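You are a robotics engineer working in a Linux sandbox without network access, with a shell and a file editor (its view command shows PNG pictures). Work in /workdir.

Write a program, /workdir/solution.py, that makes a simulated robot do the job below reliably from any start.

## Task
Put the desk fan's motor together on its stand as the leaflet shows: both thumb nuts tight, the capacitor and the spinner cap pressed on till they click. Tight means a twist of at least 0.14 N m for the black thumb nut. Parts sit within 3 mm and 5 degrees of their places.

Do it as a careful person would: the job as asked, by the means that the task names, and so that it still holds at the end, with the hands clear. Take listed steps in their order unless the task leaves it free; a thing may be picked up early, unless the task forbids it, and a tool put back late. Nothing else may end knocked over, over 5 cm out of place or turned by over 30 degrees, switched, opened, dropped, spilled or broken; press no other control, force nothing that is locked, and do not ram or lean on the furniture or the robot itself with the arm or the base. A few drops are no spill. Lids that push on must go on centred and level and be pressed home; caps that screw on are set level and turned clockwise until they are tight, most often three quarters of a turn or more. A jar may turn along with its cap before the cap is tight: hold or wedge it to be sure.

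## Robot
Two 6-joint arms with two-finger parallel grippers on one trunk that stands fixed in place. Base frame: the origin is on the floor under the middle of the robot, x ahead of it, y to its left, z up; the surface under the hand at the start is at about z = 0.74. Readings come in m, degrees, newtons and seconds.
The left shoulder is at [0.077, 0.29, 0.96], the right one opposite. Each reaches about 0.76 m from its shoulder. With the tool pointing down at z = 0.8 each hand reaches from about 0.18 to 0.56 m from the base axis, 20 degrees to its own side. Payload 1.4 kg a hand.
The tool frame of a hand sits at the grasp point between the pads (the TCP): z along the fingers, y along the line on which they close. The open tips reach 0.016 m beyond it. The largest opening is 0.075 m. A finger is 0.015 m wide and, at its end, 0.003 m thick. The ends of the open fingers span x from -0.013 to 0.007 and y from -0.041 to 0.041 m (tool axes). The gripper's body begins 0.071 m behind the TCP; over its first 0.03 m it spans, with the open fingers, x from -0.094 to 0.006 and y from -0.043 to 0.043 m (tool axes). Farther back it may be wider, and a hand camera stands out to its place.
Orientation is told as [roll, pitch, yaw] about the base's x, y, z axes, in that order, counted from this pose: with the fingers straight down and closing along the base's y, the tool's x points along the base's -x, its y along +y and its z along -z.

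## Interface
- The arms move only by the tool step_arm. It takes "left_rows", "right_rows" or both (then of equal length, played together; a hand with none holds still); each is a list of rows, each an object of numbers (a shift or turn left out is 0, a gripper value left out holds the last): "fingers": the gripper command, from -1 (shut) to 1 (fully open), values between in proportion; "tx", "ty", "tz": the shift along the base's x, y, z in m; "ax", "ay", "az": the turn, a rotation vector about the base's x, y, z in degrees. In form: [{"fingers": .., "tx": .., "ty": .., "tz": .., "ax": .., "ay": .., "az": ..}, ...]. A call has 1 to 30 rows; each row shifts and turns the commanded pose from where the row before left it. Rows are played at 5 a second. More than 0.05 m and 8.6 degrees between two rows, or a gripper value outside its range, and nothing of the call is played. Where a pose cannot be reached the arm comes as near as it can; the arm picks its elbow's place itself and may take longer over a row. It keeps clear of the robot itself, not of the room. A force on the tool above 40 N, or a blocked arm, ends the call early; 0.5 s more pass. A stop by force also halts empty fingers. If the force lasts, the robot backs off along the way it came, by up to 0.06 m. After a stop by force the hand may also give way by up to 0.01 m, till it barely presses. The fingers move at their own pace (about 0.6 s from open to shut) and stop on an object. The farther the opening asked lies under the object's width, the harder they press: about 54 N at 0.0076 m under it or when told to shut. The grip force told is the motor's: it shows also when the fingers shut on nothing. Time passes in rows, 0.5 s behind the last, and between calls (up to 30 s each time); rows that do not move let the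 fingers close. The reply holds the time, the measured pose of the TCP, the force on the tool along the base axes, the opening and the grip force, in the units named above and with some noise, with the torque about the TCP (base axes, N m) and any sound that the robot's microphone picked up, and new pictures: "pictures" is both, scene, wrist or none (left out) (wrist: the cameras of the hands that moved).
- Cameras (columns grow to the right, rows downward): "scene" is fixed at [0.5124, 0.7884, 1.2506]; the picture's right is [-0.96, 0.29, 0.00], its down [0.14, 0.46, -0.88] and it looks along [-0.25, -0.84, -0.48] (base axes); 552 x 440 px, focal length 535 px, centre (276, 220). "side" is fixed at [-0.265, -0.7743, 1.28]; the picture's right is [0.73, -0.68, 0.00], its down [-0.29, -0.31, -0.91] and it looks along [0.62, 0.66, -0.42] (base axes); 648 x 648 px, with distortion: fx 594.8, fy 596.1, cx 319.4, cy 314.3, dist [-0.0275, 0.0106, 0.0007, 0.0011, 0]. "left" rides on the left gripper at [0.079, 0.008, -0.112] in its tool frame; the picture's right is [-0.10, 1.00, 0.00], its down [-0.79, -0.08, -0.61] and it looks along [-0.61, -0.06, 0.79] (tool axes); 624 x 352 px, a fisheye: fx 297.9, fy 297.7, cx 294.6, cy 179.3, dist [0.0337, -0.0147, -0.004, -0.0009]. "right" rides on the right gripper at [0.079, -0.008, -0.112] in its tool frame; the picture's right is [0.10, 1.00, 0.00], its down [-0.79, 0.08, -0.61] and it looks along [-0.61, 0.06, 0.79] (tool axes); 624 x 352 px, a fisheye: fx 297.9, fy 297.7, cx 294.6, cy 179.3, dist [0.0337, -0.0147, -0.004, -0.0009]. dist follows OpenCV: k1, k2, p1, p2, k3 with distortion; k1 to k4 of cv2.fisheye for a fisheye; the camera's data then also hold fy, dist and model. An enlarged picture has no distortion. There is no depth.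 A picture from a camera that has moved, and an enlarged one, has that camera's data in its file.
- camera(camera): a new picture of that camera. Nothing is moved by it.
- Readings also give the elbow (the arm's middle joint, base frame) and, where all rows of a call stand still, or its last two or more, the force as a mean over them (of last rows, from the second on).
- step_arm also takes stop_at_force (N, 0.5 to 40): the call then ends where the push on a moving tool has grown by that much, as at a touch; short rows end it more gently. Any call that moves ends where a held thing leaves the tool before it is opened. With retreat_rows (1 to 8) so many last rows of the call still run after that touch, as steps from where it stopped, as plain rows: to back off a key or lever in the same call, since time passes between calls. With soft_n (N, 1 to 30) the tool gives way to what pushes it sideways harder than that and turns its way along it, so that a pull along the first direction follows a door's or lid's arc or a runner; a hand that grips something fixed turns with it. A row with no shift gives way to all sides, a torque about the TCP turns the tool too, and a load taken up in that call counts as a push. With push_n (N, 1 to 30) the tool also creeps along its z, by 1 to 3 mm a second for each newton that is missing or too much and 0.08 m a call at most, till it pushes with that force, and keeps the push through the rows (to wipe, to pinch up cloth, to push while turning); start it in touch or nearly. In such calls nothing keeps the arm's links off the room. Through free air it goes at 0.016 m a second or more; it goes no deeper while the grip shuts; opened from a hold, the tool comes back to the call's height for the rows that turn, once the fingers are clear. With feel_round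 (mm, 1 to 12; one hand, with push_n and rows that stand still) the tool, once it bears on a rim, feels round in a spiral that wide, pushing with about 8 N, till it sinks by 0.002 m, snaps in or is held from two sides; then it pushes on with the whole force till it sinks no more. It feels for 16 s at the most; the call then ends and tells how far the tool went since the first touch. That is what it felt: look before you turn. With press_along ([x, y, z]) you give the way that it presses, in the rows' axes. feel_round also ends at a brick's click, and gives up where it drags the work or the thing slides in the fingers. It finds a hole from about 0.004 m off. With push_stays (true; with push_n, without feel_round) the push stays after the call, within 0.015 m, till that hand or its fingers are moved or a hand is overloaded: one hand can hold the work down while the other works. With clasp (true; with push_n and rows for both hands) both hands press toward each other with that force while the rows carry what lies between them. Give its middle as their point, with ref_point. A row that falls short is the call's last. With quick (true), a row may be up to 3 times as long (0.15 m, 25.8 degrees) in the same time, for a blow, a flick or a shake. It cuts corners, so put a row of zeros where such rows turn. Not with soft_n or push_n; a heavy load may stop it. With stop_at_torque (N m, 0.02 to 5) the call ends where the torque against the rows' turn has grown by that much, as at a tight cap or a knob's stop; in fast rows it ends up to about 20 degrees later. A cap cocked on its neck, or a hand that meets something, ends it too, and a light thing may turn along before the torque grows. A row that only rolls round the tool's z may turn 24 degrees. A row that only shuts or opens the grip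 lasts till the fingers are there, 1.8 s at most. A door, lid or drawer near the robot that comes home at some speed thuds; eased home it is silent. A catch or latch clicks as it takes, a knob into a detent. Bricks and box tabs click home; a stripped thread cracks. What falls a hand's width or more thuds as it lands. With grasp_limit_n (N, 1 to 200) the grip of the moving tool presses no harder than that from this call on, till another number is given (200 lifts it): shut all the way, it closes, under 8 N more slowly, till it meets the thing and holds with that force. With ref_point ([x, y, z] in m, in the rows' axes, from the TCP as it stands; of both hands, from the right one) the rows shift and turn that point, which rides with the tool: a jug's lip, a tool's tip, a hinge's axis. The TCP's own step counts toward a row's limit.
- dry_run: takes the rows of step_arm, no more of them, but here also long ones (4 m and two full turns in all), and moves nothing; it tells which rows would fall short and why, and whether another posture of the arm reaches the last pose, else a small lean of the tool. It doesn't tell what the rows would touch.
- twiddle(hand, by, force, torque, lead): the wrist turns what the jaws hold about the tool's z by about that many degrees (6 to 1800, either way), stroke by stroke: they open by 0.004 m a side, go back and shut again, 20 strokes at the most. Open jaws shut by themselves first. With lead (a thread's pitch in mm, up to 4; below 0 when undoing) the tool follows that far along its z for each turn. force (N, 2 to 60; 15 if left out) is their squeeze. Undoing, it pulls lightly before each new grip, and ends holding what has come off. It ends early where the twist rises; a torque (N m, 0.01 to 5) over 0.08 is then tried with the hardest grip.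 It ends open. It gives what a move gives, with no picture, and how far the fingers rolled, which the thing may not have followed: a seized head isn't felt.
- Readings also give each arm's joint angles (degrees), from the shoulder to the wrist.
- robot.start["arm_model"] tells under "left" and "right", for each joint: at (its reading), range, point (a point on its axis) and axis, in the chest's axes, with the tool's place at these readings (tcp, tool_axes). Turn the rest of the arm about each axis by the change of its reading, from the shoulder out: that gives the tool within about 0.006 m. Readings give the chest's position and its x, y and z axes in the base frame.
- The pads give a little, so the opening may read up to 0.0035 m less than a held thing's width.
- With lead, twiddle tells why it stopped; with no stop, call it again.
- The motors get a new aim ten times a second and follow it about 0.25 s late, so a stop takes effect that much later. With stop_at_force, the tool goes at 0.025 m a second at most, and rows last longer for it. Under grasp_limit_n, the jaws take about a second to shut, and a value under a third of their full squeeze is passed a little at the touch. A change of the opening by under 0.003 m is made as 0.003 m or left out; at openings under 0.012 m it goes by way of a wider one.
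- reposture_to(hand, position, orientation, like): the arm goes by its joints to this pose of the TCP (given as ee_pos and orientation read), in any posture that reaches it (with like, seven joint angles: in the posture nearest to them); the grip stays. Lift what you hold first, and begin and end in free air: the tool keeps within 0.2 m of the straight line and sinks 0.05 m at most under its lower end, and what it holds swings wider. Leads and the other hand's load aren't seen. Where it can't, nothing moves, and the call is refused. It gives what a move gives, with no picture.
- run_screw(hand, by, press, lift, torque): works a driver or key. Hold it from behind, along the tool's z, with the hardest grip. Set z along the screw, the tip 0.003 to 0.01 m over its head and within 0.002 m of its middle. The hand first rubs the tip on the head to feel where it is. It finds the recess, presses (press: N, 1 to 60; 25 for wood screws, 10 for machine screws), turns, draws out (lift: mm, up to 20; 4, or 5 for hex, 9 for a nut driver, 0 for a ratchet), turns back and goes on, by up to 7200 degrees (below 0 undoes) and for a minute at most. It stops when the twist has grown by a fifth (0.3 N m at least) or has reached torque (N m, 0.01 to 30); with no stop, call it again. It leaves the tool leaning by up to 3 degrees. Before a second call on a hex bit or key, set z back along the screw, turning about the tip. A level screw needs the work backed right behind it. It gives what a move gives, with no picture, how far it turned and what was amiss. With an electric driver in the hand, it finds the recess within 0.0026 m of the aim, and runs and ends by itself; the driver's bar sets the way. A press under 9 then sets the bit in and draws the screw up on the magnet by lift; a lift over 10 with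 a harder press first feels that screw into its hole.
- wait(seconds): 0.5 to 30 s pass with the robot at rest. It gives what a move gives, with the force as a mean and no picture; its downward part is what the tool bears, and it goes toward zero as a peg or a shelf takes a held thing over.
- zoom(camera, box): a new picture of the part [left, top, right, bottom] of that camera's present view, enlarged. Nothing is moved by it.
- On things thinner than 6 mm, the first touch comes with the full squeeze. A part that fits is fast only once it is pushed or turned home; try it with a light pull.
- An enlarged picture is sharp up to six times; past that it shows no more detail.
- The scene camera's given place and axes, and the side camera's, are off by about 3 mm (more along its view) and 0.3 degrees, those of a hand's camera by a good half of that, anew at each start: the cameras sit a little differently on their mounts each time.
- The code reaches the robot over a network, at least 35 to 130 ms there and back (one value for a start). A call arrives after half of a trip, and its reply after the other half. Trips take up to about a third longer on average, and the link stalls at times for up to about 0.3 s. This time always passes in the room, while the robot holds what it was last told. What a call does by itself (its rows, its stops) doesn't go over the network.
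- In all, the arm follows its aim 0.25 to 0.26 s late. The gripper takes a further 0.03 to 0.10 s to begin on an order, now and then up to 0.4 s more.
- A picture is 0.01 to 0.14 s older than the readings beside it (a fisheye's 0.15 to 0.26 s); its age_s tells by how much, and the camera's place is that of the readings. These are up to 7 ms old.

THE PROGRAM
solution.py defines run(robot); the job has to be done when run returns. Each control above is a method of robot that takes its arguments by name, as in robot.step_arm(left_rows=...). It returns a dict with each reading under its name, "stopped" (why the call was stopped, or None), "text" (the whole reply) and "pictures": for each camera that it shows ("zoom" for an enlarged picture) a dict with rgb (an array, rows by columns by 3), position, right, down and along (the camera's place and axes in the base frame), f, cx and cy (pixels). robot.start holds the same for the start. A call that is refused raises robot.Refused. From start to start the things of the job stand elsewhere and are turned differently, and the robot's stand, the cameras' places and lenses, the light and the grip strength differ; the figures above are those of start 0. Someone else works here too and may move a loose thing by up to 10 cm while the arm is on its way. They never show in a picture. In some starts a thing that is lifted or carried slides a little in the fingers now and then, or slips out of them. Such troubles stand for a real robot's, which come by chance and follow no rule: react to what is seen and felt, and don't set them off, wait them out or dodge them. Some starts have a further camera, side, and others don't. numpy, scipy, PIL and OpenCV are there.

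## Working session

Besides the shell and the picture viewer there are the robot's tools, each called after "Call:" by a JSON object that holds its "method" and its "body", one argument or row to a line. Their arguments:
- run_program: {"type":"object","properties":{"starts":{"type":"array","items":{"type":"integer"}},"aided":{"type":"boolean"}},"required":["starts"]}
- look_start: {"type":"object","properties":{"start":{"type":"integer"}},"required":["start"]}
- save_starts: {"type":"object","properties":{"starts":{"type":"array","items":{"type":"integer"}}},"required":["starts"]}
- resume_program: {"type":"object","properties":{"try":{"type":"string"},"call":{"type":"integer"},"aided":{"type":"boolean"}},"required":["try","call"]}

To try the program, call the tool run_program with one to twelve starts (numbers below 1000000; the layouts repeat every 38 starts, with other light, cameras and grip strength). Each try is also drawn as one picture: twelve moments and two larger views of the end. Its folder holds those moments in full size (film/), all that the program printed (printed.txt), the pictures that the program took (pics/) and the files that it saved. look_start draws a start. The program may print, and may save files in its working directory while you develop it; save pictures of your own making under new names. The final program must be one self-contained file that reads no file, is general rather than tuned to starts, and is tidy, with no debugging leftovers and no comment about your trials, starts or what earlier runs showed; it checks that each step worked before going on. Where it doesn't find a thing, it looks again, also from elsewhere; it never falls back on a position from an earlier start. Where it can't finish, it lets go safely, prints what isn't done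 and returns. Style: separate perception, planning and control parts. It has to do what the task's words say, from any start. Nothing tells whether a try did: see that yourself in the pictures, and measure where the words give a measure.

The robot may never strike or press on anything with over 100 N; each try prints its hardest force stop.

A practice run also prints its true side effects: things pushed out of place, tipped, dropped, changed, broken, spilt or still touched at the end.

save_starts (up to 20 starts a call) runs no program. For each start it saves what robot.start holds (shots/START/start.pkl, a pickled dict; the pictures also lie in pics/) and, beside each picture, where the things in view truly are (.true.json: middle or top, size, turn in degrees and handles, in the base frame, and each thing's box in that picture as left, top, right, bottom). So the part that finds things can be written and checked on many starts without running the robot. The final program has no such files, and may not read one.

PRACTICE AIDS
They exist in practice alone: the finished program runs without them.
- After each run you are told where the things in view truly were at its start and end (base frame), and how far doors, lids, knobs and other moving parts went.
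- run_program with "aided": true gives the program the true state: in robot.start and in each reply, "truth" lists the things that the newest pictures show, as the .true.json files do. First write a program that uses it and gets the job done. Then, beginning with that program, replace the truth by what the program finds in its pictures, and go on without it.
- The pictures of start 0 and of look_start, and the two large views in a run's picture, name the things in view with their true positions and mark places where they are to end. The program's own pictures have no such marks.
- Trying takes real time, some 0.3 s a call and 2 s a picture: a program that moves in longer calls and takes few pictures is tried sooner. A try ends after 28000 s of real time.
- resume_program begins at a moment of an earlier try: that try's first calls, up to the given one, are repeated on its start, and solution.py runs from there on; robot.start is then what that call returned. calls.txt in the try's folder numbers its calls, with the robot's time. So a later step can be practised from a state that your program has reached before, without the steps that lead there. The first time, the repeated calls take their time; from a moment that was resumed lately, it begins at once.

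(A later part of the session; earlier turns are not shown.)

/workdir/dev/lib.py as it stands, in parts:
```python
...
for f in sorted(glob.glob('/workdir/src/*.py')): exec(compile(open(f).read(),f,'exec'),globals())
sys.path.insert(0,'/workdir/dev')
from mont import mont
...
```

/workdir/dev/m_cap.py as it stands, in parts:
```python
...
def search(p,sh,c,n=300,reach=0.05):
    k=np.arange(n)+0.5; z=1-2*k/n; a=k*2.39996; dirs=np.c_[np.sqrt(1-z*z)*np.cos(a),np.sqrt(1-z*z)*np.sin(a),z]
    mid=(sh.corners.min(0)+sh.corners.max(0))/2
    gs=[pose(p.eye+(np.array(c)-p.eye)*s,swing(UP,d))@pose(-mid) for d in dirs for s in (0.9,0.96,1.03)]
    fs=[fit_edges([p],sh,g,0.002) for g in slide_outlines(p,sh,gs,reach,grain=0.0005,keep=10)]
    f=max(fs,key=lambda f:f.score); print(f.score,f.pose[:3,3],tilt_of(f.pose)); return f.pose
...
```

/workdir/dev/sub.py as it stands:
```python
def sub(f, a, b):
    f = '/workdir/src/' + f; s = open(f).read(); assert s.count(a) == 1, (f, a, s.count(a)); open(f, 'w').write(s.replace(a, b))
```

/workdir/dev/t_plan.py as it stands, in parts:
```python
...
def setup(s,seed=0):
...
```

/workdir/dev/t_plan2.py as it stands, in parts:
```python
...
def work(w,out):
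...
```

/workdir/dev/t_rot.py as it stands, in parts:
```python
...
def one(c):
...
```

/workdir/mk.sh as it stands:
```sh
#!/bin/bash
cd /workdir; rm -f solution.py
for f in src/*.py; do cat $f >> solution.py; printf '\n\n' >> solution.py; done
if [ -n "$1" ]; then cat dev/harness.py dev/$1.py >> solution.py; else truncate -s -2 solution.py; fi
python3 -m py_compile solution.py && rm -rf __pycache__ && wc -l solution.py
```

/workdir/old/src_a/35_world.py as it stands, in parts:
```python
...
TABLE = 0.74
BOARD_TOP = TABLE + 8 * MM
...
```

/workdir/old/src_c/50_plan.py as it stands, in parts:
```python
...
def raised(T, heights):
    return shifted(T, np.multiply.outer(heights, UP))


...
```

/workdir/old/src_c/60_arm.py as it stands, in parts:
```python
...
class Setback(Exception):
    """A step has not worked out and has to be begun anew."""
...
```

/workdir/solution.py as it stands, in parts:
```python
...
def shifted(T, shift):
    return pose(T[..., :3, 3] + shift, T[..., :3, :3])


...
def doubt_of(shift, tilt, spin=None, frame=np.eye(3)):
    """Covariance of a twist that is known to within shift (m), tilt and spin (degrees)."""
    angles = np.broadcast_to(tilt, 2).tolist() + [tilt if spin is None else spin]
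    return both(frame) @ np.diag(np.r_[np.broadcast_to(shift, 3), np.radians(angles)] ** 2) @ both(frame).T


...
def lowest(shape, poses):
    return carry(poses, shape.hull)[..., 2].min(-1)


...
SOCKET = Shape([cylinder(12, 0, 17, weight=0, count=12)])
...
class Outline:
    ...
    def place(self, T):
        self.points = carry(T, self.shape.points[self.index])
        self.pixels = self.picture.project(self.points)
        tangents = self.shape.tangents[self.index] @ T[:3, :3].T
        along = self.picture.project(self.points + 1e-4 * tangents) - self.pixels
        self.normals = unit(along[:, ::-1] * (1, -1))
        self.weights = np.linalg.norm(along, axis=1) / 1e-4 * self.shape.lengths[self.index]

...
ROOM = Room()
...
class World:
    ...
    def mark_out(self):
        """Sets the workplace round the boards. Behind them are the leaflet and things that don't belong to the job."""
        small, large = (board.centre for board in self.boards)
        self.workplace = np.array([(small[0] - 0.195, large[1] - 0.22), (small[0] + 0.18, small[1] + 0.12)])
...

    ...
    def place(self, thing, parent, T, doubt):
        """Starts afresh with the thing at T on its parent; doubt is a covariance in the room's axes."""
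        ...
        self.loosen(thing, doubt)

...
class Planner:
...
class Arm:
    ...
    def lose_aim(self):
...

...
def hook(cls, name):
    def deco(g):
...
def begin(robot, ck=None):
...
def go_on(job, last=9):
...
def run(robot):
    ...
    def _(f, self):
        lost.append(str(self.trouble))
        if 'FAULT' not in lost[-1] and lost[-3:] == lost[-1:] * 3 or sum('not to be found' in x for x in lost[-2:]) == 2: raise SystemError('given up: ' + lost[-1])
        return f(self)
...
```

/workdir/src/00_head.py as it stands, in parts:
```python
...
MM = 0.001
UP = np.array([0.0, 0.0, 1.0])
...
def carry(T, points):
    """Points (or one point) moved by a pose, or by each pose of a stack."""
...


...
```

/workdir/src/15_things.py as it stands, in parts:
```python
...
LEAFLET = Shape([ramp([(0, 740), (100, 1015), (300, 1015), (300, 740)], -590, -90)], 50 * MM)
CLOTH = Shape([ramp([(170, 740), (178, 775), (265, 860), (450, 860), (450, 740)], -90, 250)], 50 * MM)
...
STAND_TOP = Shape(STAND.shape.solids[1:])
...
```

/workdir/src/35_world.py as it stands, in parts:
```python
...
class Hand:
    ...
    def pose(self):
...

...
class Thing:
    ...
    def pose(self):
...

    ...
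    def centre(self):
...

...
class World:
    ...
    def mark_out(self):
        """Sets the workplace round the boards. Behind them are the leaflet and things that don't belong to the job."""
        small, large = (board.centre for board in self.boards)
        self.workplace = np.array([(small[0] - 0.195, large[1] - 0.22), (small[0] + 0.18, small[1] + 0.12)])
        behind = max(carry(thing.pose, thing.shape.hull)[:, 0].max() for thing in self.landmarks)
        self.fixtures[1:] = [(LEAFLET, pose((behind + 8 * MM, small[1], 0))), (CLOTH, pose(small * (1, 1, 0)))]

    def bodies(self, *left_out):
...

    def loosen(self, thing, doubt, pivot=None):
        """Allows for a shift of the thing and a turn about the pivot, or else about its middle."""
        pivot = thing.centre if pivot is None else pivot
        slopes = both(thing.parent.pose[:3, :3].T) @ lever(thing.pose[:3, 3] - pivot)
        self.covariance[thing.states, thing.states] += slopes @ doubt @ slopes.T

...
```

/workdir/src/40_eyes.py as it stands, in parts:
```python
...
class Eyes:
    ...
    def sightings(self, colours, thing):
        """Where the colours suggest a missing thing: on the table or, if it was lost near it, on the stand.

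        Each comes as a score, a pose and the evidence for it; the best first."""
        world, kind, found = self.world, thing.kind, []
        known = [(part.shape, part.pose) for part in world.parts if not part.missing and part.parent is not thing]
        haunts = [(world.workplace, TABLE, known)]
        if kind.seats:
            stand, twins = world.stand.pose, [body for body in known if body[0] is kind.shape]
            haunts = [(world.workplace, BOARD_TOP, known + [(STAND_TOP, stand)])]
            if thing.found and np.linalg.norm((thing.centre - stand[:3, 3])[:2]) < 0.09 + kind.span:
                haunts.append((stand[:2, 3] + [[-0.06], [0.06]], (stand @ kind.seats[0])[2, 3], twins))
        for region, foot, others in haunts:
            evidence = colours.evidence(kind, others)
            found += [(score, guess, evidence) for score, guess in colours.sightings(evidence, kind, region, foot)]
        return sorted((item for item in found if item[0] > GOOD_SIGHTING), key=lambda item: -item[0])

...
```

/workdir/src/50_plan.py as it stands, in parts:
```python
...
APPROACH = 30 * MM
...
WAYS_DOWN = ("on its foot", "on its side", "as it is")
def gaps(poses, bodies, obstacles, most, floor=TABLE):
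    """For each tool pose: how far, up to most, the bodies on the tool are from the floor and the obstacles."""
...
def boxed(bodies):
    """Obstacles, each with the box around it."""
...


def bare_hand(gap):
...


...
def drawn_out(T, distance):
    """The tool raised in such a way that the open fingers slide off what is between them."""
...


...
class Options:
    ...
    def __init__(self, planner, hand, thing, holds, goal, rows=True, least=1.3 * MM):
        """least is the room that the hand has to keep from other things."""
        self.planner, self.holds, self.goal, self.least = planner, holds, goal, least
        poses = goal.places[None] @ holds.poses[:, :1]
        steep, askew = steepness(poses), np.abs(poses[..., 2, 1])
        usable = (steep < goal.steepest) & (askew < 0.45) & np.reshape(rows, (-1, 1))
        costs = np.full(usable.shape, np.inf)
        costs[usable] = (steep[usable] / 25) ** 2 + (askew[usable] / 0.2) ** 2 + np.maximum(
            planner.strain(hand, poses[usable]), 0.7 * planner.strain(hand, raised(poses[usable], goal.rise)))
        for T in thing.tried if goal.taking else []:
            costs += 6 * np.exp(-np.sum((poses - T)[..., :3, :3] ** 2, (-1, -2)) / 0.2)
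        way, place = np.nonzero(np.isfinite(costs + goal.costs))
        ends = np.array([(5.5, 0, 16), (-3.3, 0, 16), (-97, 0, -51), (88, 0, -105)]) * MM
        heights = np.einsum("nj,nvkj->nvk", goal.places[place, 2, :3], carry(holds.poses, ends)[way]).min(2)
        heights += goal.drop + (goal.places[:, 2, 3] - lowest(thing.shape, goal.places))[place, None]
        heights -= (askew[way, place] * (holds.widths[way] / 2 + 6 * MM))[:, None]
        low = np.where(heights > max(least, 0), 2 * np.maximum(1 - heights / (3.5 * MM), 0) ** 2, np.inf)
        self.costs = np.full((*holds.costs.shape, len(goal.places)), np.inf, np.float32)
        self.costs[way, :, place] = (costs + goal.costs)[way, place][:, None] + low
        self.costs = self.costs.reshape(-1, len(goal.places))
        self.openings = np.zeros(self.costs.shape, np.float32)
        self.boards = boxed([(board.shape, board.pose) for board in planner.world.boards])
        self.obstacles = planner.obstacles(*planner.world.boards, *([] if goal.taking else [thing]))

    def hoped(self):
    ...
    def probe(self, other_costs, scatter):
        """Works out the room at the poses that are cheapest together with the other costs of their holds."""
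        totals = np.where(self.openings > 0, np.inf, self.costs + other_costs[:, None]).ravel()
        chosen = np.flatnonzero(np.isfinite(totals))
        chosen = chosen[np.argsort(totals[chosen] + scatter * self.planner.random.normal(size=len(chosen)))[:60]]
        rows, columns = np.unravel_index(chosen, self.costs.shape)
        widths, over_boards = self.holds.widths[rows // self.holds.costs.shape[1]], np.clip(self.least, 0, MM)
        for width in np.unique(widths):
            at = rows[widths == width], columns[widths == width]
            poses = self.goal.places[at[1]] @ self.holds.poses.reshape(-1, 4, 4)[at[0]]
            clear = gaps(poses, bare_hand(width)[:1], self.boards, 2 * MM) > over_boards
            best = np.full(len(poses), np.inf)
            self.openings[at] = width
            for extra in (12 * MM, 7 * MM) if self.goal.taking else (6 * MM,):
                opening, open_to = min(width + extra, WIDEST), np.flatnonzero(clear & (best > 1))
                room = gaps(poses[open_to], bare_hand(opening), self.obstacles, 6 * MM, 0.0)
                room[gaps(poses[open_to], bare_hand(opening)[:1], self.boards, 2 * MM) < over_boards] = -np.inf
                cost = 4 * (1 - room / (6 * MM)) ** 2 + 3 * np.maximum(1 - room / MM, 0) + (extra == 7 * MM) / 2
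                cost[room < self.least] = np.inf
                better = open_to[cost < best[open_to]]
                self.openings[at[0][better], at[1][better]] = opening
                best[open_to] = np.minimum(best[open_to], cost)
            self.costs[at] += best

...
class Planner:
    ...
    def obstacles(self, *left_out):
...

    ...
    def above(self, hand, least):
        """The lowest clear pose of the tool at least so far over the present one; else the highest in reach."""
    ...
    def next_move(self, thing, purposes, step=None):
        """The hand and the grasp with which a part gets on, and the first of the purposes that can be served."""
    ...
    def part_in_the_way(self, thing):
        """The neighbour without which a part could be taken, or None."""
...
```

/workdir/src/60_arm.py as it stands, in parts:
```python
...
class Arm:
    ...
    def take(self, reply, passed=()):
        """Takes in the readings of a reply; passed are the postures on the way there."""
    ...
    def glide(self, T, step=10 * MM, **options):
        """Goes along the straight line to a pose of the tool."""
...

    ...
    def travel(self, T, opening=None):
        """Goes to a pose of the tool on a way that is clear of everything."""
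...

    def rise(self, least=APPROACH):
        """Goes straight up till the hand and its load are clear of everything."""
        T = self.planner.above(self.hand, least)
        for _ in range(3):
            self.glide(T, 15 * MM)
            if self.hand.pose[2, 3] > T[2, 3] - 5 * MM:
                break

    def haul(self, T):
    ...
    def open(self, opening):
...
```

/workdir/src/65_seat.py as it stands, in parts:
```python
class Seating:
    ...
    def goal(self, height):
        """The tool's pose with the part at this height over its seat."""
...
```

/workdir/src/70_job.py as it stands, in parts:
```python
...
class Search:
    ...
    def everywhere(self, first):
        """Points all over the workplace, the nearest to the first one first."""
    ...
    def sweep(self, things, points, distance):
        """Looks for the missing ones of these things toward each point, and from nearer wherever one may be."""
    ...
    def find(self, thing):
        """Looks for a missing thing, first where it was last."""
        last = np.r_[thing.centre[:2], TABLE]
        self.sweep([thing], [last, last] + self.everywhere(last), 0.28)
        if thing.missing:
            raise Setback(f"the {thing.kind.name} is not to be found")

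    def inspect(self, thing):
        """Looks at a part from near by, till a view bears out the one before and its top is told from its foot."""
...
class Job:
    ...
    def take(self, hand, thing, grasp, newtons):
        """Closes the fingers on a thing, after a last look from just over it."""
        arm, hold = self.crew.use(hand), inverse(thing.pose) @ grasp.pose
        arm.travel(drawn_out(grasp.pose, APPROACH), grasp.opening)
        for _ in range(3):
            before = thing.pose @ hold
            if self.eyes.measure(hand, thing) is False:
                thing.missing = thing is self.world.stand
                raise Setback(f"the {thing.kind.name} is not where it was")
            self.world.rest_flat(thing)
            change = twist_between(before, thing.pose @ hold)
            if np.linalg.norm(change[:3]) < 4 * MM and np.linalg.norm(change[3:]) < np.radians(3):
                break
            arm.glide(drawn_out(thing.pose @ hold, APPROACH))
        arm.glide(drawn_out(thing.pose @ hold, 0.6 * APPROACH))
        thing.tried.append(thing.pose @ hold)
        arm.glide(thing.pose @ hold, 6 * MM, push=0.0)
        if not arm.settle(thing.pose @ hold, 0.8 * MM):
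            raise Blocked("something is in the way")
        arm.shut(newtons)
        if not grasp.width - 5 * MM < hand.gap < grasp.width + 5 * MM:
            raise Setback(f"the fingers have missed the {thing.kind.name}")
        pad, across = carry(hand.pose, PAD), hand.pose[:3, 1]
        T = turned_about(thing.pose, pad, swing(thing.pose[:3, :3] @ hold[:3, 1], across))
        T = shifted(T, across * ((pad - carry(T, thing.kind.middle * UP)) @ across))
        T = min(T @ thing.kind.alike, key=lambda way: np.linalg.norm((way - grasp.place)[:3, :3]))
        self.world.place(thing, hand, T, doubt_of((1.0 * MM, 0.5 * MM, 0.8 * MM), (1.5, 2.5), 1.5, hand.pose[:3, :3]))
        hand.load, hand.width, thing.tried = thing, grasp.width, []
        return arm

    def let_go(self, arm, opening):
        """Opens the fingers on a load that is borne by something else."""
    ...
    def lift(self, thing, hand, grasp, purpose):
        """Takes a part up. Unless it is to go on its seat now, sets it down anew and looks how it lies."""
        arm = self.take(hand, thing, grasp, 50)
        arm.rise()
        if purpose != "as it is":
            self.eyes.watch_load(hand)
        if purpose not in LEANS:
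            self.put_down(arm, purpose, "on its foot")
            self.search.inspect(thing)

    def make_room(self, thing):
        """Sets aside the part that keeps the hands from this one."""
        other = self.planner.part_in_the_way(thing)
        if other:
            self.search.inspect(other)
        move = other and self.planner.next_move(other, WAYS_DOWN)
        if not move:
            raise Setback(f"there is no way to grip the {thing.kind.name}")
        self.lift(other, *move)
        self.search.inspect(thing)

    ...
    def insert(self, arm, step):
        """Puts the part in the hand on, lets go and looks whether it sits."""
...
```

```bash
cd /workdir; python3 - <<'E'
import re,glob,numpy as np
out=[]
for f in sorted(glob.glob('/workdir/runs/0[34][0-9]_start*/dev.txt')):
    L=open(f).read().split('\n')
    for i,l in enumerate(L):
        if '>take' in l: name=l.split('>take')[1].split('Reach')[0].strip()
        if '<take' in l:
            for m in L[i+1:i+6]:
                if '] ' in m and '   glide ' in m:
                    a=re.findall(r'\[([^\]]*)\]',m)
                    try: w=float(a[1].split()[2]); e=float(a[2].split()[2])
                    except Exception: break
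                    if 'stand' not in name: out.append((round((w+e)/max(w,1e-3),2),w,name,f[14:28]))
                    break
out.sort(); print(len(out)); print(*out[:14],sep='\n')
E
```

```text
662
(0.08, 30.0, 'left bush', '042_start478/d')
(0.63, 30.0, 'left bush', '041_start436/d')
(0.67, 30.0, 'right stator', '037_start37/de')
(0.67, 30.0, 'right stator', '038_start391/d')
(0.7, 30.0, 'left bush', '041_start434/d')
(0.72, 30.0, 'right shell', '042_start487/d')
(0.77, 30.0, 'right stator', '038_start403/d')
(0.78, 30.0, 'left bush', '038_start387/d')
(0.78, 30.0, 'left bush', '038_start403/d')
(0.79, 30.0, 'left bush', '037_start23/de')
(0.79, 30.0, 'left collar', '042_start460/d')
(0.79, 30.0, 'right stator', '042_start482/d')
(0.8, 30.0, 'left bush', '042_start478/d')
(0.8, 30.0, 'left collar', '042_start488/d')
```

```bash
cd /workdir; cp -r src old/src_i; cat > /tmp/ed.py <<'E'
import sys; sys.path.insert(0,'/workdir/dev')
from sub import sub
sub('35_world.py', '''        self.fixtures[1:] = [(LEAFLET, pose((behind + 8 * MM, small[1], 0))), (CLOTH, pose(small * (1, 1, 0)))]
''', '''        self.fixtures[1:] = [(CLOTH, pose(small * (1, 1, 0))), (LEAFLET, pose((behind + 8 * MM, small[1], 0)))]

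    def narrow_margin(self):
        """Lets the hands come nearer to the cloth behind the small board, though not up to it."""
        self.fixtures[1] = CLOTH, pose(self.boards[0].centre * (1, 1, 0) + (8 * MM, 0, 0))
''')
sub('70_job.py', '''        """Sets aside the part that keeps the hands from this one."""
        other = self.planner.part_in_the_way(thing)
        if other:
            self.search.inspect(other)
        move = other and self.planner.next_move(other, WAYS_DOWN)
        if not move:
            raise''', '''        """Sets aside the part that keeps the hands from this one."""
        other = self.planner.part_in_the_way(thing)
        if other:
            self.search.inspect(other)
        move = other and self.planner.next_move(other, WAYS_DOWN)
        if not move:
            self.world.narrow_margin()
            raise''')
sub('50_plan.py', '''        self.boards = boxed([(board.shape, board.pose) for board in planner.world.boards])
        self.obstacles = planner.obstacles(*planner.world.boards, *([] if goal.taking else [thing]))
''', '''        world = planner.world
        built = [other for other in world.things if other is world.stand or other.fitted]
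        self.built = boxed([(other.shape, other.pose) for other in built if goal.taking and thing not in built])
        self.boards = boxed([(board.shape, board.pose) for board in world.boards])
        self.obstacles = planner.obstacles(*world.boards, *([] if goal.taking else [thing]))
''')
sub('50_plan.py', '''            clear = gaps(poses, bare_hand(width)[:1], self.boards, 2 * MM) > over_boards
''', '''            clear = gaps(poses, bare_hand(width)[:1], self.boards + self.built, 2 * MM) > over_boards
            for height in np.arange(1, 4) * APPROACH if self.built else ():
                clear &= gaps(raised(poses, height), bare_hand(width + 7 * MM), self.built, 2 * MM) > MM
''')
sub('60_arm.py', '''    def rise(self, least=APPROACH):
        """Goes straight up till the hand and its load are clear of everything."""
        T = self.planner.above(self.hand, least)
        for _ in range(3):
            self.glide(T, 15 * MM)
            if self.hand.pose[2, 3] > T[2, 3] - 5 * MM:
                break
''', '''    def rise(self, least=APPROACH, share=-np.inf):
        """Goes straight up till the hand and its load are clear of everything.

        Where the first pull doesn't make this share of the way, it pulls no harder and gives False."""
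        T, start = self.planner.above(self.hand, least), self.hand.pose[2, 3]
        for _ in range(3):
            self.glide(T, 15 * MM)
            if self.hand.pose[2, 3] > T[2, 3] - 5 * MM:
                break
            if self.hand.pose[2, 3] - start < share * max(T[2, 3] - start, MM):
                return False
        return True
''')
sub('70_job.py', '''        arm = self.take(hand, thing, grasp, 50)
        arm.rise()
''', '''        arm = self.take(hand, thing, grasp, 50)
        if not arm.rise(share=0.3):
            self.let_go(arm, grasp.opening)
            thing.tried.append(grasp.pose)
            raise Setback(f"the {thing.kind.name} does not come free")
''')
sub('70_job.py', '''        arm.travel(drawn_out(grasp.pose, APPROACH), grasp.opening)
''', '''        thing.tried.append(grasp.pose)
        arm.travel(drawn_out(grasp.pose, APPROACH), grasp.opening)
''')
sub('70_job.py', '''        thing.tried.append(thing.pose @ hold)
''', '')
E
python3 /tmp/ed.py; ./mk.sh; cat dev/lib.py | head -20; cat dev/t_rot.py; ls runs/042_start482 runs/042_start482/pics | head -40; grep -n "FAULT drop\|>find\|sightings\|identify" runs/042_start482/dev.txt | sed -n '/FAULT drop/,$p' | cut -c1-170 | tail -50
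```

```text
2615 solution.py
import glob,json,os,sys,pickle
import numpy as np, cv2
from PIL import Image
np.set_printoptions(precision=4,suppress=True,linewidth=200)
for f in sorted(glob.glob('/workdir/src/*.py')): exec(compile(open(f).read(),f,'exec'),globals())
sys.path.insert(0,'/workdir/dev')
from mont import mont
def loadpic(f):
    f=f.replace('.png','')
    d=json.load(open(f+'.json')); d['rgb']=np.array(Image.open(f+'.png').convert('RGB')); p=Picture(d); p.name=f; return p
def draw(pic,items,k=1,crop=None):
    im=cv2.resize(pic.rgb,None,fx=k,fy=k,interpolation=cv2.INTER_CUBIC); allp=[]
    for shape,T,*oth in items:
        o=Outline(pic,shape,T,oth[0] if oth else (),most=5000)
        if len(o.index)==0: continue
        s=o.support(); allp.append(o.pixels)
        for u,q in zip(o.pixels,s):
            cv2.circle(im,tuple(int(x) for x in ((u+0.5)*k-0.5)*16),10,(0,255,0) if q>0.4 else (255,0,255),-1,cv2.LINE_AA,4)
    if crop and allp:
        a=np.vstack(allp)*k; c=(a.min(0)+a.max(0))/2; w=int((a.max(0)-a.min(0)).max()/2+crop)
from ck import *
import time
from multiprocessing import Pool
run='/workdir/runs/041_start431/'
fs=sorted(glob.glob(run+'pics/*.png'),key=lambda f:int(os.path.basename(f).split('_')[0]))[4:]
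calls=[int(l.split()[0]) for l in open(run+'calls.txt') if l.split()[-1] in ('camera','zoom')]
at=dict(zip(calls,fs))
def one(c):
    w=world_of(run+'ck_2.pkl'); E=Eyes(None,w); hand=w.hands[0]; rotor=w.parts[2]; rotor.missing=True
    def data(f):
        d=json.load(open(f.replace('.png','.json'))); d['rgb']=np.array(Image.open(f).convert('RGB')); return d
    wide=E.adopt(hand,data(at[c-1])); col=Colours(wide); S=E.sightings(col,rotor)
    close=E.adopt(hand,data(at[c])); score,guess,ev=S[0]; t=time.time()
    fit=E.identify(close,rotor,guess,8*MM+rotor.shape.radius/8)
    print(c,'sight %.2f'%score,guess[:3,3],'fit %.2f share %.2f tilt %.0f'%(fit.score,fit.share,tilt_of(fit.pose)),carry(fit.pose,ROTOR.middle)*1000,'low %.0f'%(lowest(ROTOR.shape,fit.pose)*1000),'agree %.2f'%col.agreement(ev,ROTOR.shape,fit.pose),'t %.1f'%(time.time()-t),flush=True)
    return draw(close,[(ROTOR.shape,fit.pose)])
if __name__=='__main__':
    with Pool(4) as p: ims=p.map(one,[226,230,234,238,253,258,262])
    mont(ims,'/tmp/m.png',4,380)
runs/042_start482:
calls.txt
cases
ck_0.pkl
ck_1.pkl
ck_2.pkl
ck_3.pkl
ck_4.pkl
dev.txt
film
film.png
ov
pics
printed.txt
solution.py

runs/042_start482/pics:
000_left.json
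000_left.png
000_right.json
000_right.png
000_scene.json
000_scene.png
000_side.json
000_side.png
001_left.json
001_left.png
002_zoom.json
002_zoom.png
003_right.json
003_right.png
008_right.json
008_right.png
009_zoom.json
009_zoom.png
010_zoom.json
010_zoom.png
014_right.json
014_right.png
015_zoom.json
621:[239 603] sightings shell [('0.29', [382.0, -43.0])]
622:[240 603] identify shell score 0.00 share 0.00 tilt 0 [382.45 -43.2  805.31] t 6.3
628:[242 614] sightings shell [('0.31', [246.0, -123.0]), ('0.24', [215.0, -175.0])]
629:[242 614] sightings shell [('0.34', [303.0, -37.0])]
630:[243 614] identify shell score 0.00 share 0.00 tilt 0 [303.09 -36.95 805.3 ] t 6.5
631:[244 614] identify shell score 0.00 share 0.00 tilt 0 [ 246.13 -122.56  758.5 ] t 6.8
639:[247 638] sightings shell [('0.29', [405.0, 22.0]), ('0.26', [261.0, 84.0]), ('0.22', [405.0, 383.0])]
640:[247 638] sightings shell [('0.32', [364.0, 1.0])]
641:[248 638] identify shell score 0.00 share 0.00 tilt 0 [363.74   0.62 805.31] t 7.2
642:[249 638] identify shell score 0.00 share 0.00 tilt 0 [404.87  21.55 758.5 ] t 6.9
648:[251 656] sightings shell [('0.36', [580.0, -72.0]), ('0.22', [582.0, 132.0])]
649:[251 656] sightings shell []
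650:[252 656] identify shell score 0.00 share 0.00 tilt 0 [580.31 -72.43 758.5 ] t 6.2
656:[254 668] sightings shell []
657:[254 668] sightings shell []
664:[256 671] sightings shell [('0.40', [344.0, 128.0]), ('0.38', [580.0, -70.0]), ('0.32', [580.0, 78.0])]
665:[256 671] sightings shell [('0.40', [343.0, 70.0]), ('0.30', [343.0, 11.0])]
666:[257 671] identify shell score 0.00 share 0.00 tilt 0 [344.3  128.07 758.5 ] t 7.3
667:[258 671] identify shell score 0.00 share 0.00 tilt 0 [342.87  69.59 805.31] t 7.3
668:[259 671] identify shell score 0.00 share 0.00 tilt 0 [580.31 -70.34 758.5 ] t 6.1
669:[260 671] identify shell score 0.00 share 0.00 tilt 0 [580.31  77.95 758.5 ] t 6.6
670:[261 671] identify shell score 0.00 share 0.00 tilt 0 [342.87  11.11 805.31] t 7.0
678:[264 716] sightings shell [('0.30', [582.0, -75.0]), ('0.22', [390.0, -62.0])]
679:[264 716] sightings shell []
686:[267 725] sightings shell [('0.48', [317.0, 143.0]), ('0.41', [252.0, 105.0]), ('0.37', [307.0, -64.0])]
687:[267 725] sightings shell [('0.31', [341.0, 70.0]), ('0.20', [303.0, -43.0]), ('0.20', [320.0, 13.0])]
688:[268 725] identify shell score 0.00 share 0.00 tilt 0 [317.15 142.69 758.5 ] t 6.7
689:[269 725] identify shell score 0.00 share 0.00 tilt 0 [252.4 105.1 758.5] t 5.6
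690:[270 725] identify shell score 0.00 share 0.00 tilt 0 [306.7  -64.08 758.5 ] t 6.8
691:[271 725] identify shell score 0.00 share 0.00 tilt 0 [340.82  69.57 805.33] t 7.7
699:[274 761] sightings shell [('0.37', [336.0, -143.0]), ('0.32', [307.0, -91.0]), ('0.23', [580.0, -233.0])]
700:[274 761] sightings shell [('0.44', [343.0, -37.0])]
701:[275 761] identify shell score 0.00 share 0.00 tilt 0 [342.91 -36.93 805.32] t 7.2
702:[276 761] identify shell score 0.00 share 0.00 tilt 0 [306.7  -91.23 758.5 ] t 7.1
709:[279 783] sightings shell []
710:[279 783] sightings shell []
717:[281 787] sightings shell [('0.38', [422.0, -89.0]), ('0.33', [407.0, 101.0]), ('0.28', [472.0, 17.0])]
718:[281 787] sightings shell [('0.24', [393.0, 34.0])]
719:[282 787] identify shell score 0.00 share 0.00 tilt 0 [421.57 -89.14 758.5 ] t 6.2
720:[283 787] identify shell score 0.49 share 0.79 tilt 35 [407.82  91.09 736.4 ] t 6.3
721:[284 787] identify shell score 0.00 share 0.00 tilt 0 [471.7   17.38 758.5 ] t 6.6
727:[287 815] sightings shell []
728:[287 815] sightings shell []
735:[289 819] sightings shell []
736:[289 819] sightings shell []
744:[292 825] sightings shell [('0.35', [403.0, 187.0]), ('0.34', [576.0, -64.0])]
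745:[292 825] sightings shell []
752:[294 830] sightings shell [('0.38', [332.0, -158.0]), ('0.33', [578.0, 57.0]), ('0.32', [578.0, -62.0])]
753:[294 830] sightings shell [('0.29', [393.0, -31.0])]
754:[295 830] identify shell score 0.45 share 0.86 tilt 22 [ 334.66 -136.45  783.07] t 5.0
```

```bash
cd /workdir; cat > /tmp/ed.py <<'E'
import sys; sys.path.insert(0,'/workdir/dev')
from sub import sub
sub('35_world.py', '''    def loosen(self, thing''', '''    def lost_by_the_stand(self, thing):
        apart = np.linalg.norm((thing.centre - self.stand.pose[:3, 3])[:2]) if thing.found else np.inf
        return bool(thing.kind.seats) and apart < 0.09 + thing.kind.span

    def loosen(self, thing''')
sub('40_eyes.py', '''        """Where the colours suggest a missing thing: on the table or, if it was lost near it, on the stand.

        Each comes as a score, a pose and the evidence for it; the best first."""
        world, kind, found = self.world, thing.kind, []
        known = [(part.shape, part.pose) for part in world.parts if not part.missing and part.parent is not thing]
        haunts = [(world.workplace, TABLE, known)]
        if kind.seats:
            stand, twins = world.stand.pose, [body for body in known if body[0] is kind.shape]
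            haunts = [(world.workplace, BOARD_TOP, known + [(STAND_TOP, stand)])]
            if thing.found and np.linalg.norm((thing.centre - stand[:3, 3])[:2]) < 0.09 + kind.span:
                haunts.append((stand[:2, 3] + [[-0.06], [0.06]], (stand @ kind.seats[0])[2, 3], twins))
        for region, foot, others in haunts:
''', '''        """Where the colours suggest a missing thing: on the table or, if it was lost by the stand, on the stand or
        caught on the way to its seat. Each comes as a score, a pose and the evidence for it; the best first."""
        world, kind, found = self.world, thing.kind, []
        known = [(part.shape, part.pose) for part in world.parts if not part.missing and part.parent is not thing]
        haunts = [(world.workplace, TABLE, known)]
        if kind.seats:
            haunts = [(world.workplace, BOARD_TOP, known + [(STAND_TOP, world.stand.pose)])]
        if world.lost_by_the_stand(thing):
            seat, twins = (world.stand.pose @ kind.seats[0])[:3, 3], [body for body in known if body[0] is kind.shape]
            haunts.append((world.stand.pose[:2, 3] + [[-0.08], [0.08]], seat[2], twins))
            for height in np.arange(15 * MM, kind.mouth, 15 * MM):
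                haunts.append((seat[:2] + [[-0.012], [0.012]], seat[2] + height, twins))
        for region, foot, others in haunts:
''')
sub('70_job.py', '''        """Looks for a missing thing, first where it was last."""
        last = np.r_[thing.centre[:2], TABLE]
        self.sweep([thing], [last, last] + self.everywhere(last), 0.28)
''', '''        """Looks for a missing thing, first where it was last and, if that is by the stand, over its seat."""
        last = np.r_[thing.centre[:2], TABLE]
        points = [last, last] + self.everywhere(last)
        if self.world.lost_by_the_stand(thing):
            points[:1] = [carry(self.world.stand.pose @ thing.kind.seats[0], 20 * MM * UP), last] * 2
        self.sweep([thing], points, 0.28)
''')
E
python3 /tmp/ed.py; ./mk.sh; for s in 481 482 488; do echo == $s; grep -n "FAULT drop\|>find\|<find" runs/042_start$s/dev.txt | cut -c1-120; ls runs/042_start$s/*.pkl; done; tail -30 dev/harness.py
```

```text
2623 solution.py
== 481
321:[123 286] FAULT drop collar at [  2.47   1.33 139.19]
333:[128 291] >find collar
351:[133 297] <find None cpu 6.5
814:[377 730] FAULT drop thumb nut at [-23.08 -23.75 145.21]
826:[382 735] >find thumb nut
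837:[385 736] <find None cpu 4.8
1324:[646 1181] FAULT drop spinner cap at [  2.     0.44 140.53]
1336:[651 1187] >find spinner cap
1375:[664 1225] <find None cpu 24.7
1383:[667 1236] >find spinner cap
1494:[709 1356] >find spinner cap
runs/042_start481/ck_0.pkl
runs/042_start481/ck_1.pkl
runs/042_start481/ck_2.pkl
runs/042_start481/ck_3.pkl
runs/042_start481/ck_4.pkl
runs/042_start481/ck_5.pkl
runs/042_start481/ck_6.pkl
runs/042_start481/ck_7.pkl
runs/042_start481/ck_8.pkl
runs/042_start481/ck_9.pkl
== 482
194:[72 176] FAULT drop stator at [  1.99   3.89 106.96]
206:[77 183] >find stator
218:[81 190] <find None cpu 6.9
459:[179 397] FAULT drop shell at [  0.05  -1.85 125.84]
471:[184 405] >find shell
612:[236 597] >find shell
runs/042_start482/ck_0.pkl
runs/042_start482/ck_1.pkl
runs/042_start482/ck_2.pkl
runs/042_start482/ck_3.pkl
runs/042_start482/ck_4.pkl
== 488
173:[64 176] FAULT drop bush at [ 3.01 -1.59 46.57]
185:[69 182] >find bush
197:[73 190] <find None cpu 4.5
495:[188 428] FAULT drop collar at [ -2.32  -0.13 141.59]
507:[193 434] >find collar
638:[239 569] >find collar
runs/042_start488/ck_0.pkl
runs/042_start488/ck_1.pkl
runs/042_start488/ck_2.pkl
runs/042_start488/ck_3.pkl
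FIX = [ROBOT_SHELF, LEAFLET, CLOTH, SOCKET]
def snapshot(job, name):
    w = job.world; items = [ROOM] + w.hands + w.things
    d = dict(n=Dev.n, P=w.covariance, parked=[a in job.crew.parked for a in job.crew.arms], fixtures=[(FIX.index(s), T) for s, T in w.fixtures], workplace=w.workplace,
             start={k: v for k, v in Dev.start.items()},
             hands=[dict(errors=h.model.errors, trail=h.model.trail, mount=h.mount, q=h.q, gap=h.gap, qs=h.q_when_seen, load=h.load and items.index(h.load), width=h.width, arm={k: v for k, v in vars(a).items() if k not in ('robot', 'hand', 'planner')}) for h, a in zip(w.hands, job.crew.arms)],
             things=[(items.index(t.parent), t.local, t.missing, t.fitted) for t in w.things])
    pickle.dump(d, open('ck_%s.pkl' % name, 'wb')); say('CHECKPOINT', name, 'call', Dev.n)
def begin(robot, ck=None):
    robot = Logged(robot)
    if ck is None:
        Dev.start = robot.start; return Job(robot)
    d = pickle.load(open(ck, 'rb')); Dev.start = robot.start = d['start']; Dev.n = d['n']; job = Job(robot); w = job.world; items = [ROOM] + w.hands + w.things
    w.covariance = d['P']; job.crew.parked = {a for a, p in zip(job.crew.arms, d['parked']) if p}; w.workplace = d['workplace']; w.keep_out = []
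    w.fixtures = [(FIX[k], T) for k, T in d['fixtures']]
    for h, a, x in zip(w.hands, job.crew.arms, d['hands']):
        h.model.errors, h.model.trail, h.mount, h.q, h.gap, h.q_when_seen, h.width = x['errors'], x['trail'], x['mount'], x['q'], x['gap'], x['qs'], x['width']
        vars(a).update(x['arm']); h.load = x['load'] and items[x['load']]
    for t, (p, local, missing, fitted) in zip(w.things, d['things']): t.parent, t.local, t.missing, t.fitted = items[p], local, missing, fitted
    return job
def go_on(job, last=9):
    for thing, step in list(zip(job.world.parts, STEPS))[:last + 1]:
        if not thing.fitted and not job.persist(10, job.mount, thing, step): break
    job.persist(3, job.withdraw); print('left', [p.kind.name for p in job.world.parts if not p.fitted])
def guarded(body):
    def run(robot):
        try: body(robot)
        except Exception: say(traceback.format_exc()); print(traceback.format_exc()[-900:])
        print('calls', Dev.n, 'sim', Dev.sim, 'real %.0f cpu %.0f' % (time.time() - Dev.t0, time.process_time()))
    return run
```

```bash
cd /workdir; ls dev; grep -l "begin(robot, " dev/*.py; for s in 482 488 481 489; do echo == $s; grep "FAULT drop\|RECOVER\|>find" runs/042_start$s/dev.txt | cut -c1-100 | tail -7; done; sed -n 178,184p runs/042_start482/calls.txt; head -3 runs/042_start482/calls.txt; grep -n "^\[18[0-4] " runs/042_start482/dev.txt | cut -c1-150
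```

```text
attempts.py
ba.py
base.py
blade.pkl
bush.pkl
c1.py
c10.py
c2.py
c3.py
c4.py
c5.py
c6.py
c7.py
c8.py
c9.py
cal1.py
cal2.py
cal3.py
cal4.py
cal_0.pkl
cal_12.pkl
cal_17.pkl
cal_2.pkl
cal_34.pkl
cal_6.pkl
capac.pkl
ck.py
col.pkl
collar.pkl
e1.py
e2.py
e3.py
e4.py
err0.py
faults.py
faults2.py
finger.pkl
finger2.pkl
finger3.pkl
fits.pkl
fric2.py
full.py
harness.py
hub.pkl
ins.py
kin0.py
lags.py
lib.py
m2.py
m3.py
m4.py
m_blade.py
m_cap.py
m_finger.py
m_finger0.py
m_finger2.py
m_parts.py
m_stand.py
m_stand2.py
mix.txt
mont.py
nut.pkl
ov.py
p1.py
rec.py
rotor.pkl
seg.sh
shell.pkl
showlog.py
stand.pkl
stand2.pkl
stator.pkl
sub.py
summ.py
summ.txt
summ2.py
surv.py
t11.py
t21.py
t_483.py
t_cal.py
t_cap.py
t_cap2.py
t_case.py
t_ekf.py
t_hid.py
t_kin.py
t_kp.py
t_map.py
t_mix.py
t_odd.py
t_plan.py
t_plan2.py
t_reach.py
t_room.py
t_rot.py
t_route.py
t_route2.py
t_same.py
t_scale.py
t_self.py
t_show.py
t_show2.py
t_site.py
t_tab.py
tri.py
unused.py
x1.py
x2.py
x3.py
x4.py
x5.py
x6.py
x7.py
dev/harness.py
dev/x2.py
dev/x6.py
== 482
[74 180] RECOVER Blocked('FAULT: dropped the stator') _send < play < travel < run < insert < mount <
[77 183] >find stator
[179 397] FAULT drop shell at [  0.05  -1.85 125.84]
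[181 401] RECOVER Blocked('FAULT: dropped the shell') _send < play < travel < run < insert < mount <
[184 405] >find shell
[235 595] RECOVER Setback('the shell is not to be found') find < inspect < mount < persist
[236 597] >find shell
== 488
[66 178] RECOVER Blocked('FAULT: dropped the bush') _send < play < travel < run < insert < mount < p
[69 182] >find bush
[188 428] FAULT drop collar at [ -2.32  -0.13 141.59]
[190 431] RECOVER Blocked('FAULT: dropped the collar') _send < play < travel < run < insert < mount 
[193 434] >find collar
[238 566] RECOVER Setback('the collar is not to be found') find < inspect < mount < persist
[239 569] >find collar
== 481
[382 735] >find thumb nut
[646 1181] FAULT drop spinner cap at [  2.     0.44 140.53]
[648 1184] RECOVER Blocked('FAULT: dropped the spinner cap') _send < play < travel < run < insert < 
[651 1187] >find spinner cap
[667 1236] >find spinner cap
[708 1353] RECOVER Setback('the spinner cap is not to be found') find < inspect < mount < persist
[709 1356] >find spinner cap
== 489
[346 706] RECOVER Blocked('FAULT: dropped the thumb nut') _send < play < travel < run < insert < mou
[349 710] >find thumb nut
[751 1412] FAULT drop spinner cap at [ 18.29  31.3  138.54]
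[753 1414] RECOVER Blocked('FAULT: dropped the spinner cap') _send < play < travel < run < insert < 
[756 1418] >find spinner cap
[767 1453] RECOVER Blocked('no clear way') travel < take < lift < fetch < mount < persist
[772 1475] RECOVER Blocked('no clear way') travel < take < lift < fetch < mount < persist
178 387.8 s zoom
179 397.1 s step_arm
180 398.3 s step_arm
181 401.0 s step_arm
182 402.0 s step_arm
183 403.4 s step_arm
184 404.7 s step_arm
1 0.8 s camera
2 1.6 s zoom
3 8.4 s camera
460:[180 398]    step r 3  [351.   35.  895.7] F [-0.3, -1.3, 1.0] M [0.04, 0.01, -0.05] g 74.6  
461:[181 401]    step r 1  [350.   34.1 895.7] F [-0.5, -0.4, -0.1] M [0.02, 0.01, -0.04] g 0.0  
462:[181 401] RECOVER Blocked('FAULT: dropped the shell') _send < play < travel < run < insert < mount < persist
463:[182 402]    step r 2  [350.   34.1 895.6] F [-1.7, -1.8, -0.4] M [0.01, 0.03, -0.01] g 0.0  
464:[183 403]    step r 1  [350.2  34.  895.3] F [-1.7, -2.2, 0.5] M [0.05, 0.01, 0.02] g 73.9  
465:[183 403] >rise 0.015
466:[184 405]    step r 3  [351.9  35.6 913.6] F [-2.0, -2.1, -1.8] M [0.04, -0.05, 0.03] g 73.9  
467:[184 405]      glide [-0.03  0.01 15.  ] -> [ 1.45  1.96  3.11  0.41 -0.3   0.03] lag [ 0.   -0.59 -0.37  0.18  0.    0.  ] 
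468:[184 405] <rise None cpu 0.1
469:[184 405] MOUNT 4 shell
470:[184 405] >inspect shell
471:[184 405] >find shell
472:[184 405] >gaze [343.39  11.82 740.  ] 0.28 ()
```

```bash
cd /workdir; cat > dev/res.py <<'E'
@guarded
def run(robot):
    now = robot.start
    job = begin(robot, CK); w = job.world
    thing = next(p for p in w.parts if not p.fitted)
    for arm in job.crew.arms:
        arm.take(now); arm.lose_aim(); arm.opening = arm.hand.gap
    job.crew.parked = {a for a in job.crew.arms if abs(a.hand.pose[1, 3]) > 0.4}
    T = w.stand.pose @ thing.kind.seats[0]; w.place(thing, ROOM, raised(T, TABLE - lowest(thing.shape, T)), doubt_of(30 * MM, 20)); thing.missing = True
    lost = []
    @hook(Job, 'recover')
    def _(f, self):
        lost.append(str(self.trouble))
        if lost[-3:] == lost[-1:] * 3 or 'not to be found' in lost[-1]: raise SystemError('given up: ' + lost[-1])
        return f(self)
    go_on(job, w.parts.index(thing))
E
./mk.sh res; echo "CK = '/workdir/runs/042_start482/ck_4.pkl'" >> solution.py
```

```text
2781 solution.py
```

Call:
{"method": "resume_program", "body": {
  "try": "042_start482",
  "call": 184
}}

```text
start 482: the program ran to its end; ended at 405 s after 0 calls; force stops 0; side effects: none; picture: runs/043_start482/film.png
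truly, at the start (base frame, m): blue motor stand middle [0.479, 0.054, 0.783], turned 68.0 degrees; bronze bush middle [0.456, 0.339, 0.756], turned 8.0 degrees; wound stator middle [0.31, -0.18, 0.765], turned 70.0 degrees; rotor with its shaft middle [0.505, 0.275, 0.804], turned -90.0 degrees; red fibre collar middle [0.441, 0.274, 0.753], turned 0.0 degrees; front motor shell middle [0.29, -0.367, 0.755], turned 162.0 degrees; teal fan blade middle [0.454, -0.242, 0.761], turned -170.0 degrees; black thumb nut middle [0.342, 0.332, 0.754], turned 17.0 degrees; black thumb nut middle [0.355, 0.239, 0.754], turned -54.0 degrees; yellow run capacitor middle [0.3, 0.215, 0.755], turned -59.0 degrees; white spinner cap middle [0.264, 0.327, 0.754], turned -23.0 degrees; small fan parts board middle [0.41, 0.275, 0.752], turned -90.0 degrees; large fan parts board middle [0.41, -0.276, 0.744], turned -94.0 degrees; red t-shirt middle [0.691, 0.289, 0.772], its own corners (two of the hem, then the upper outer ends) [[0.687, 0.368, 0.741], [0.695, 0.296, 0.741], [0.593, 0.24, 0.741], [0.768, 0.344, 0.741]], the middle of its top edge [0.669, 0.205, 0.745], 20% lying open; fan motor leaflet middle [0.695, -0.038, 0.873], turned -88.0 degrees
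truly, at the end (base frame, m): blue motor stand middle [0.362, 0.029, 0.783], turned 67.0 degrees; bronze bush middle [0.357, 0.018, 0.766], turned 22.0 degrees; wound stator middle [0.356, 0.018, 0.786], turned 157.0 degrees; rotor with its shaft middle [0.357, 0.019, 0.814], turned -130.0 degrees; red fibre collar middle [0.357, 0.019, 0.8], turned -25.0 degrees; front motor shell middle [0.358, 0.02, 0.836], turned -22.0 degrees; teal fan blade middle [0.454, -0.242, 0.761], turned -170.0 degrees; black thumb nut middle [0.342, 0.332, 0.754], turned 17.0 degrees; black thumb nut middle [0.355, 0.239, 0.754], turned -54.0 degrees; yellow run capacitor middle [0.3, 0.215, 0.755], turned -70.0 degrees; white spinner cap middle [0.264, 0.327, 0.754], turned -24.0 degrees; small fan parts board middle [0.41, 0.275, 0.752], turned -90.0 degrees; large fan parts board middle [0.41, -0.276, 0.744], turned -94.0 degrees; fan motor leaflet middle [0.695, -0.038, 0.873], turned -88.0 degrees; red t-shirt middle [0.691, 0.289, 0.772], its own corners (two of the hem, then the upper outer ends) [[0.687, 0.368, 0.741], [0.695, 0.296, 0.741], [0.593, 0.24, 0.741], [0.768, 0.344, 0.741]], the middle of its top edge [0.669, 0.205, 0.745], 20% lying open
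truly, parts that move: light switch rocker turns from -7 (shut) to 7 (open) degrees: 7 at the start, 7 to 7 on the way, 7 at the end
e 2758, in go_on
    if not thing.fitted and not job.persist(10, job.mount, thing, step): break
                                ~~~~~~~~~~~^^^^^^^^^^^^^^^^^^^^^^^^^^^^
  File "solution.py", line 2597, in persist
    action(*arguments)
    ~~~~~~^^^^^^^^^^^^
  File "solution.py", line 2666, in <lambda>
    f = getattr(cls, name); setattr(cls, name, lambda self, *a, **k: g(f, self, *a, **k))
                                                                     ~^^^^^^^^^^^^^^^^^^
  File "solution.py", line 2735, in _
    say('MOUNT', k, thing.kind.name); f(self, thing, step); say('DONE', k, thing.kind.name)
                                      ~^^^^^^^^^^^^^^^^^^^
  File "solution.py", line 2557, in mount
    if np.linalg.norm(world.stand.centre - self.site) > 40 * MM:
                      ~~~~~~~~~~~~~~~~~~~^~~~~~~~~~~
TypeError: unsupported operand type(s) for -: 'float' and 'NoneType'

calls 166 sim 0 real 451 cpu 3
```

```bash
cd /workdir; sed -i 's/    lost = \[\]/    lost = []; job.site = w.stand.centre/' dev/res.py; ./mk.sh res; echo "CK = '/workdir/runs/042_start482/ck_4.pkl'" >> solution.py
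```

```text
2781 solution.py
```

Call:
{"method": "resume_program", "body": {
  "try": "042_start482",
  "call": 184
}}

```text
start 482: the program ran to its end; ended at 487 s after 36 calls; force stops 0; side effects: none; picture: runs/044_start482/film.png
truly, at the start (base frame, m): blue motor stand middle [0.479, 0.054, 0.783], turned 68.0 degrees; bronze bush middle [0.456, 0.339, 0.756], turned 8.0 degrees; wound stator middle [0.31, -0.18, 0.765], turned 70.0 degrees; rotor with its shaft middle [0.505, 0.275, 0.804], turned -90.0 degrees; red fibre collar middle [0.441, 0.274, 0.753], turned 0.0 degrees; front motor shell middle [0.29, -0.367, 0.755], turned 162.0 degrees; teal fan blade middle [0.454, -0.242, 0.761], turned -170.0 degrees; black thumb nut middle [0.342, 0.332, 0.754], turned 17.0 degrees; black thumb nut middle [0.355, 0.239, 0.754], turned -54.0 degrees; yellow run capacitor middle [0.3, 0.215, 0.755], turned -59.0 degrees; white spinner cap middle [0.264, 0.327, 0.754], turned -23.0 degrees; small fan parts board middle [0.41, 0.275, 0.752], turned -90.0 degrees; large fan parts board middle [0.41, -0.276, 0.744], turned -94.0 degrees; red t-shirt middle [0.691, 0.289, 0.772], its own corners (two of the hem, then the upper outer ends) [[0.687, 0.368, 0.741], [0.695, 0.296, 0.741], [0.593, 0.24, 0.741], [0.768, 0.344, 0.741]], the middle of its top edge [0.669, 0.205, 0.745], 20% lying open; fan motor leaflet middle [0.695, -0.038, 0.873], turned -88.0 degrees
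truly, at the end (base frame, m): blue motor stand middle [0.362, 0.029, 0.783], turned 67.0 degrees; wound stator middle [0.356, 0.018, 0.786], turned 157.0 degrees; rotor with its shaft middle [0.357, 0.018, 0.814], turned -130.0 degrees; front motor shell middle [0.357, 0.018, 0.805], turned -23.0 degrees; teal fan blade middle [0.454, -0.242, 0.761], turned -170.0 degrees; black thumb nut middle [0.342, 0.332, 0.754], turned 17.0 degrees; black thumb nut middle [0.355, 0.239, 0.754], turned -54.0 degrees; yellow run capacitor middle [0.3, 0.215, 0.755], turned -70.0 degrees; white spinner cap middle [0.264, 0.327, 0.754], turned -24.0 degrees; large fan parts board middle [0.41, -0.276, 0.744], turned -94.0 degrees; small fan parts board middle [0.41, 0.275, 0.752], turned -90.0 degrees; mug middle [0.07, -0.66, 0.847], turned 110.0 degrees
left ['thumb nut', 'thumb nut', 'capacitor', 'fan blade', 'spinner cap']
calls 202 sim 486.9 real 161 cpu 36
```

```bash
cd /workdir; nproc; cat > dev/t_plan3.py <<'E'
from t_plan2 import *
import t_plan2
def one(job):
    s,seed=job
    w=setup(s); rng=np.random.default_rng(1000*seed+s)
    if seed:
        shift=np.r_[rng.normal(size=2)*3*MM,0]
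        for t in w.things:
            if t.found: t.local=shifted(t.local,shift+rng.normal(size=3)*(1*MM,1*MM,0.7*MM*bool(t.kind.seats)))
        w.mark_out()
    w.fixtures.append((SOCKET,pose((*w.parts[2].pose[:2,3],BOARD_TOP))))
    place=w.place
    def placed(th,parent,T,d):
        place(th,parent,T,d); th.fitted=parent is w.stand
    w.place=placed
    inway=Planner.part_in_the_way; marks=[]
    def piw(P,th):
        o=inway(P,th)
        if o is None and not marks:
            marks.append(1); w.narrow_margin(); 
            if P.next_move(th,WAYS_DOWN): return th
            o=inway(P,th)
        return o
    Planner.part_in_the_way=piw
    try: return work(w,'%2d/%d '%(s,seed))+(' NARROWED' if marks else '')
    finally: Planner.part_in_the_way=inway
if __name__=='__main__':
    from multiprocessing import Pool
    for o in Pool(2).imap(one,[(s,seed) for seed in (1,2) for s in range(38)]): print(o,flush=True)
E
cd dev; export OMP_NUM_THREADS=1; nohup python3 t_plan3.py > /tmp/plan3.txt 2>&1 &
cd /workdir; ./mk.sh res; echo "CK = '/workdir/runs/042_start488/ck_3.pkl'" >> solution.py
```

```text
2
2781 solution.py
```

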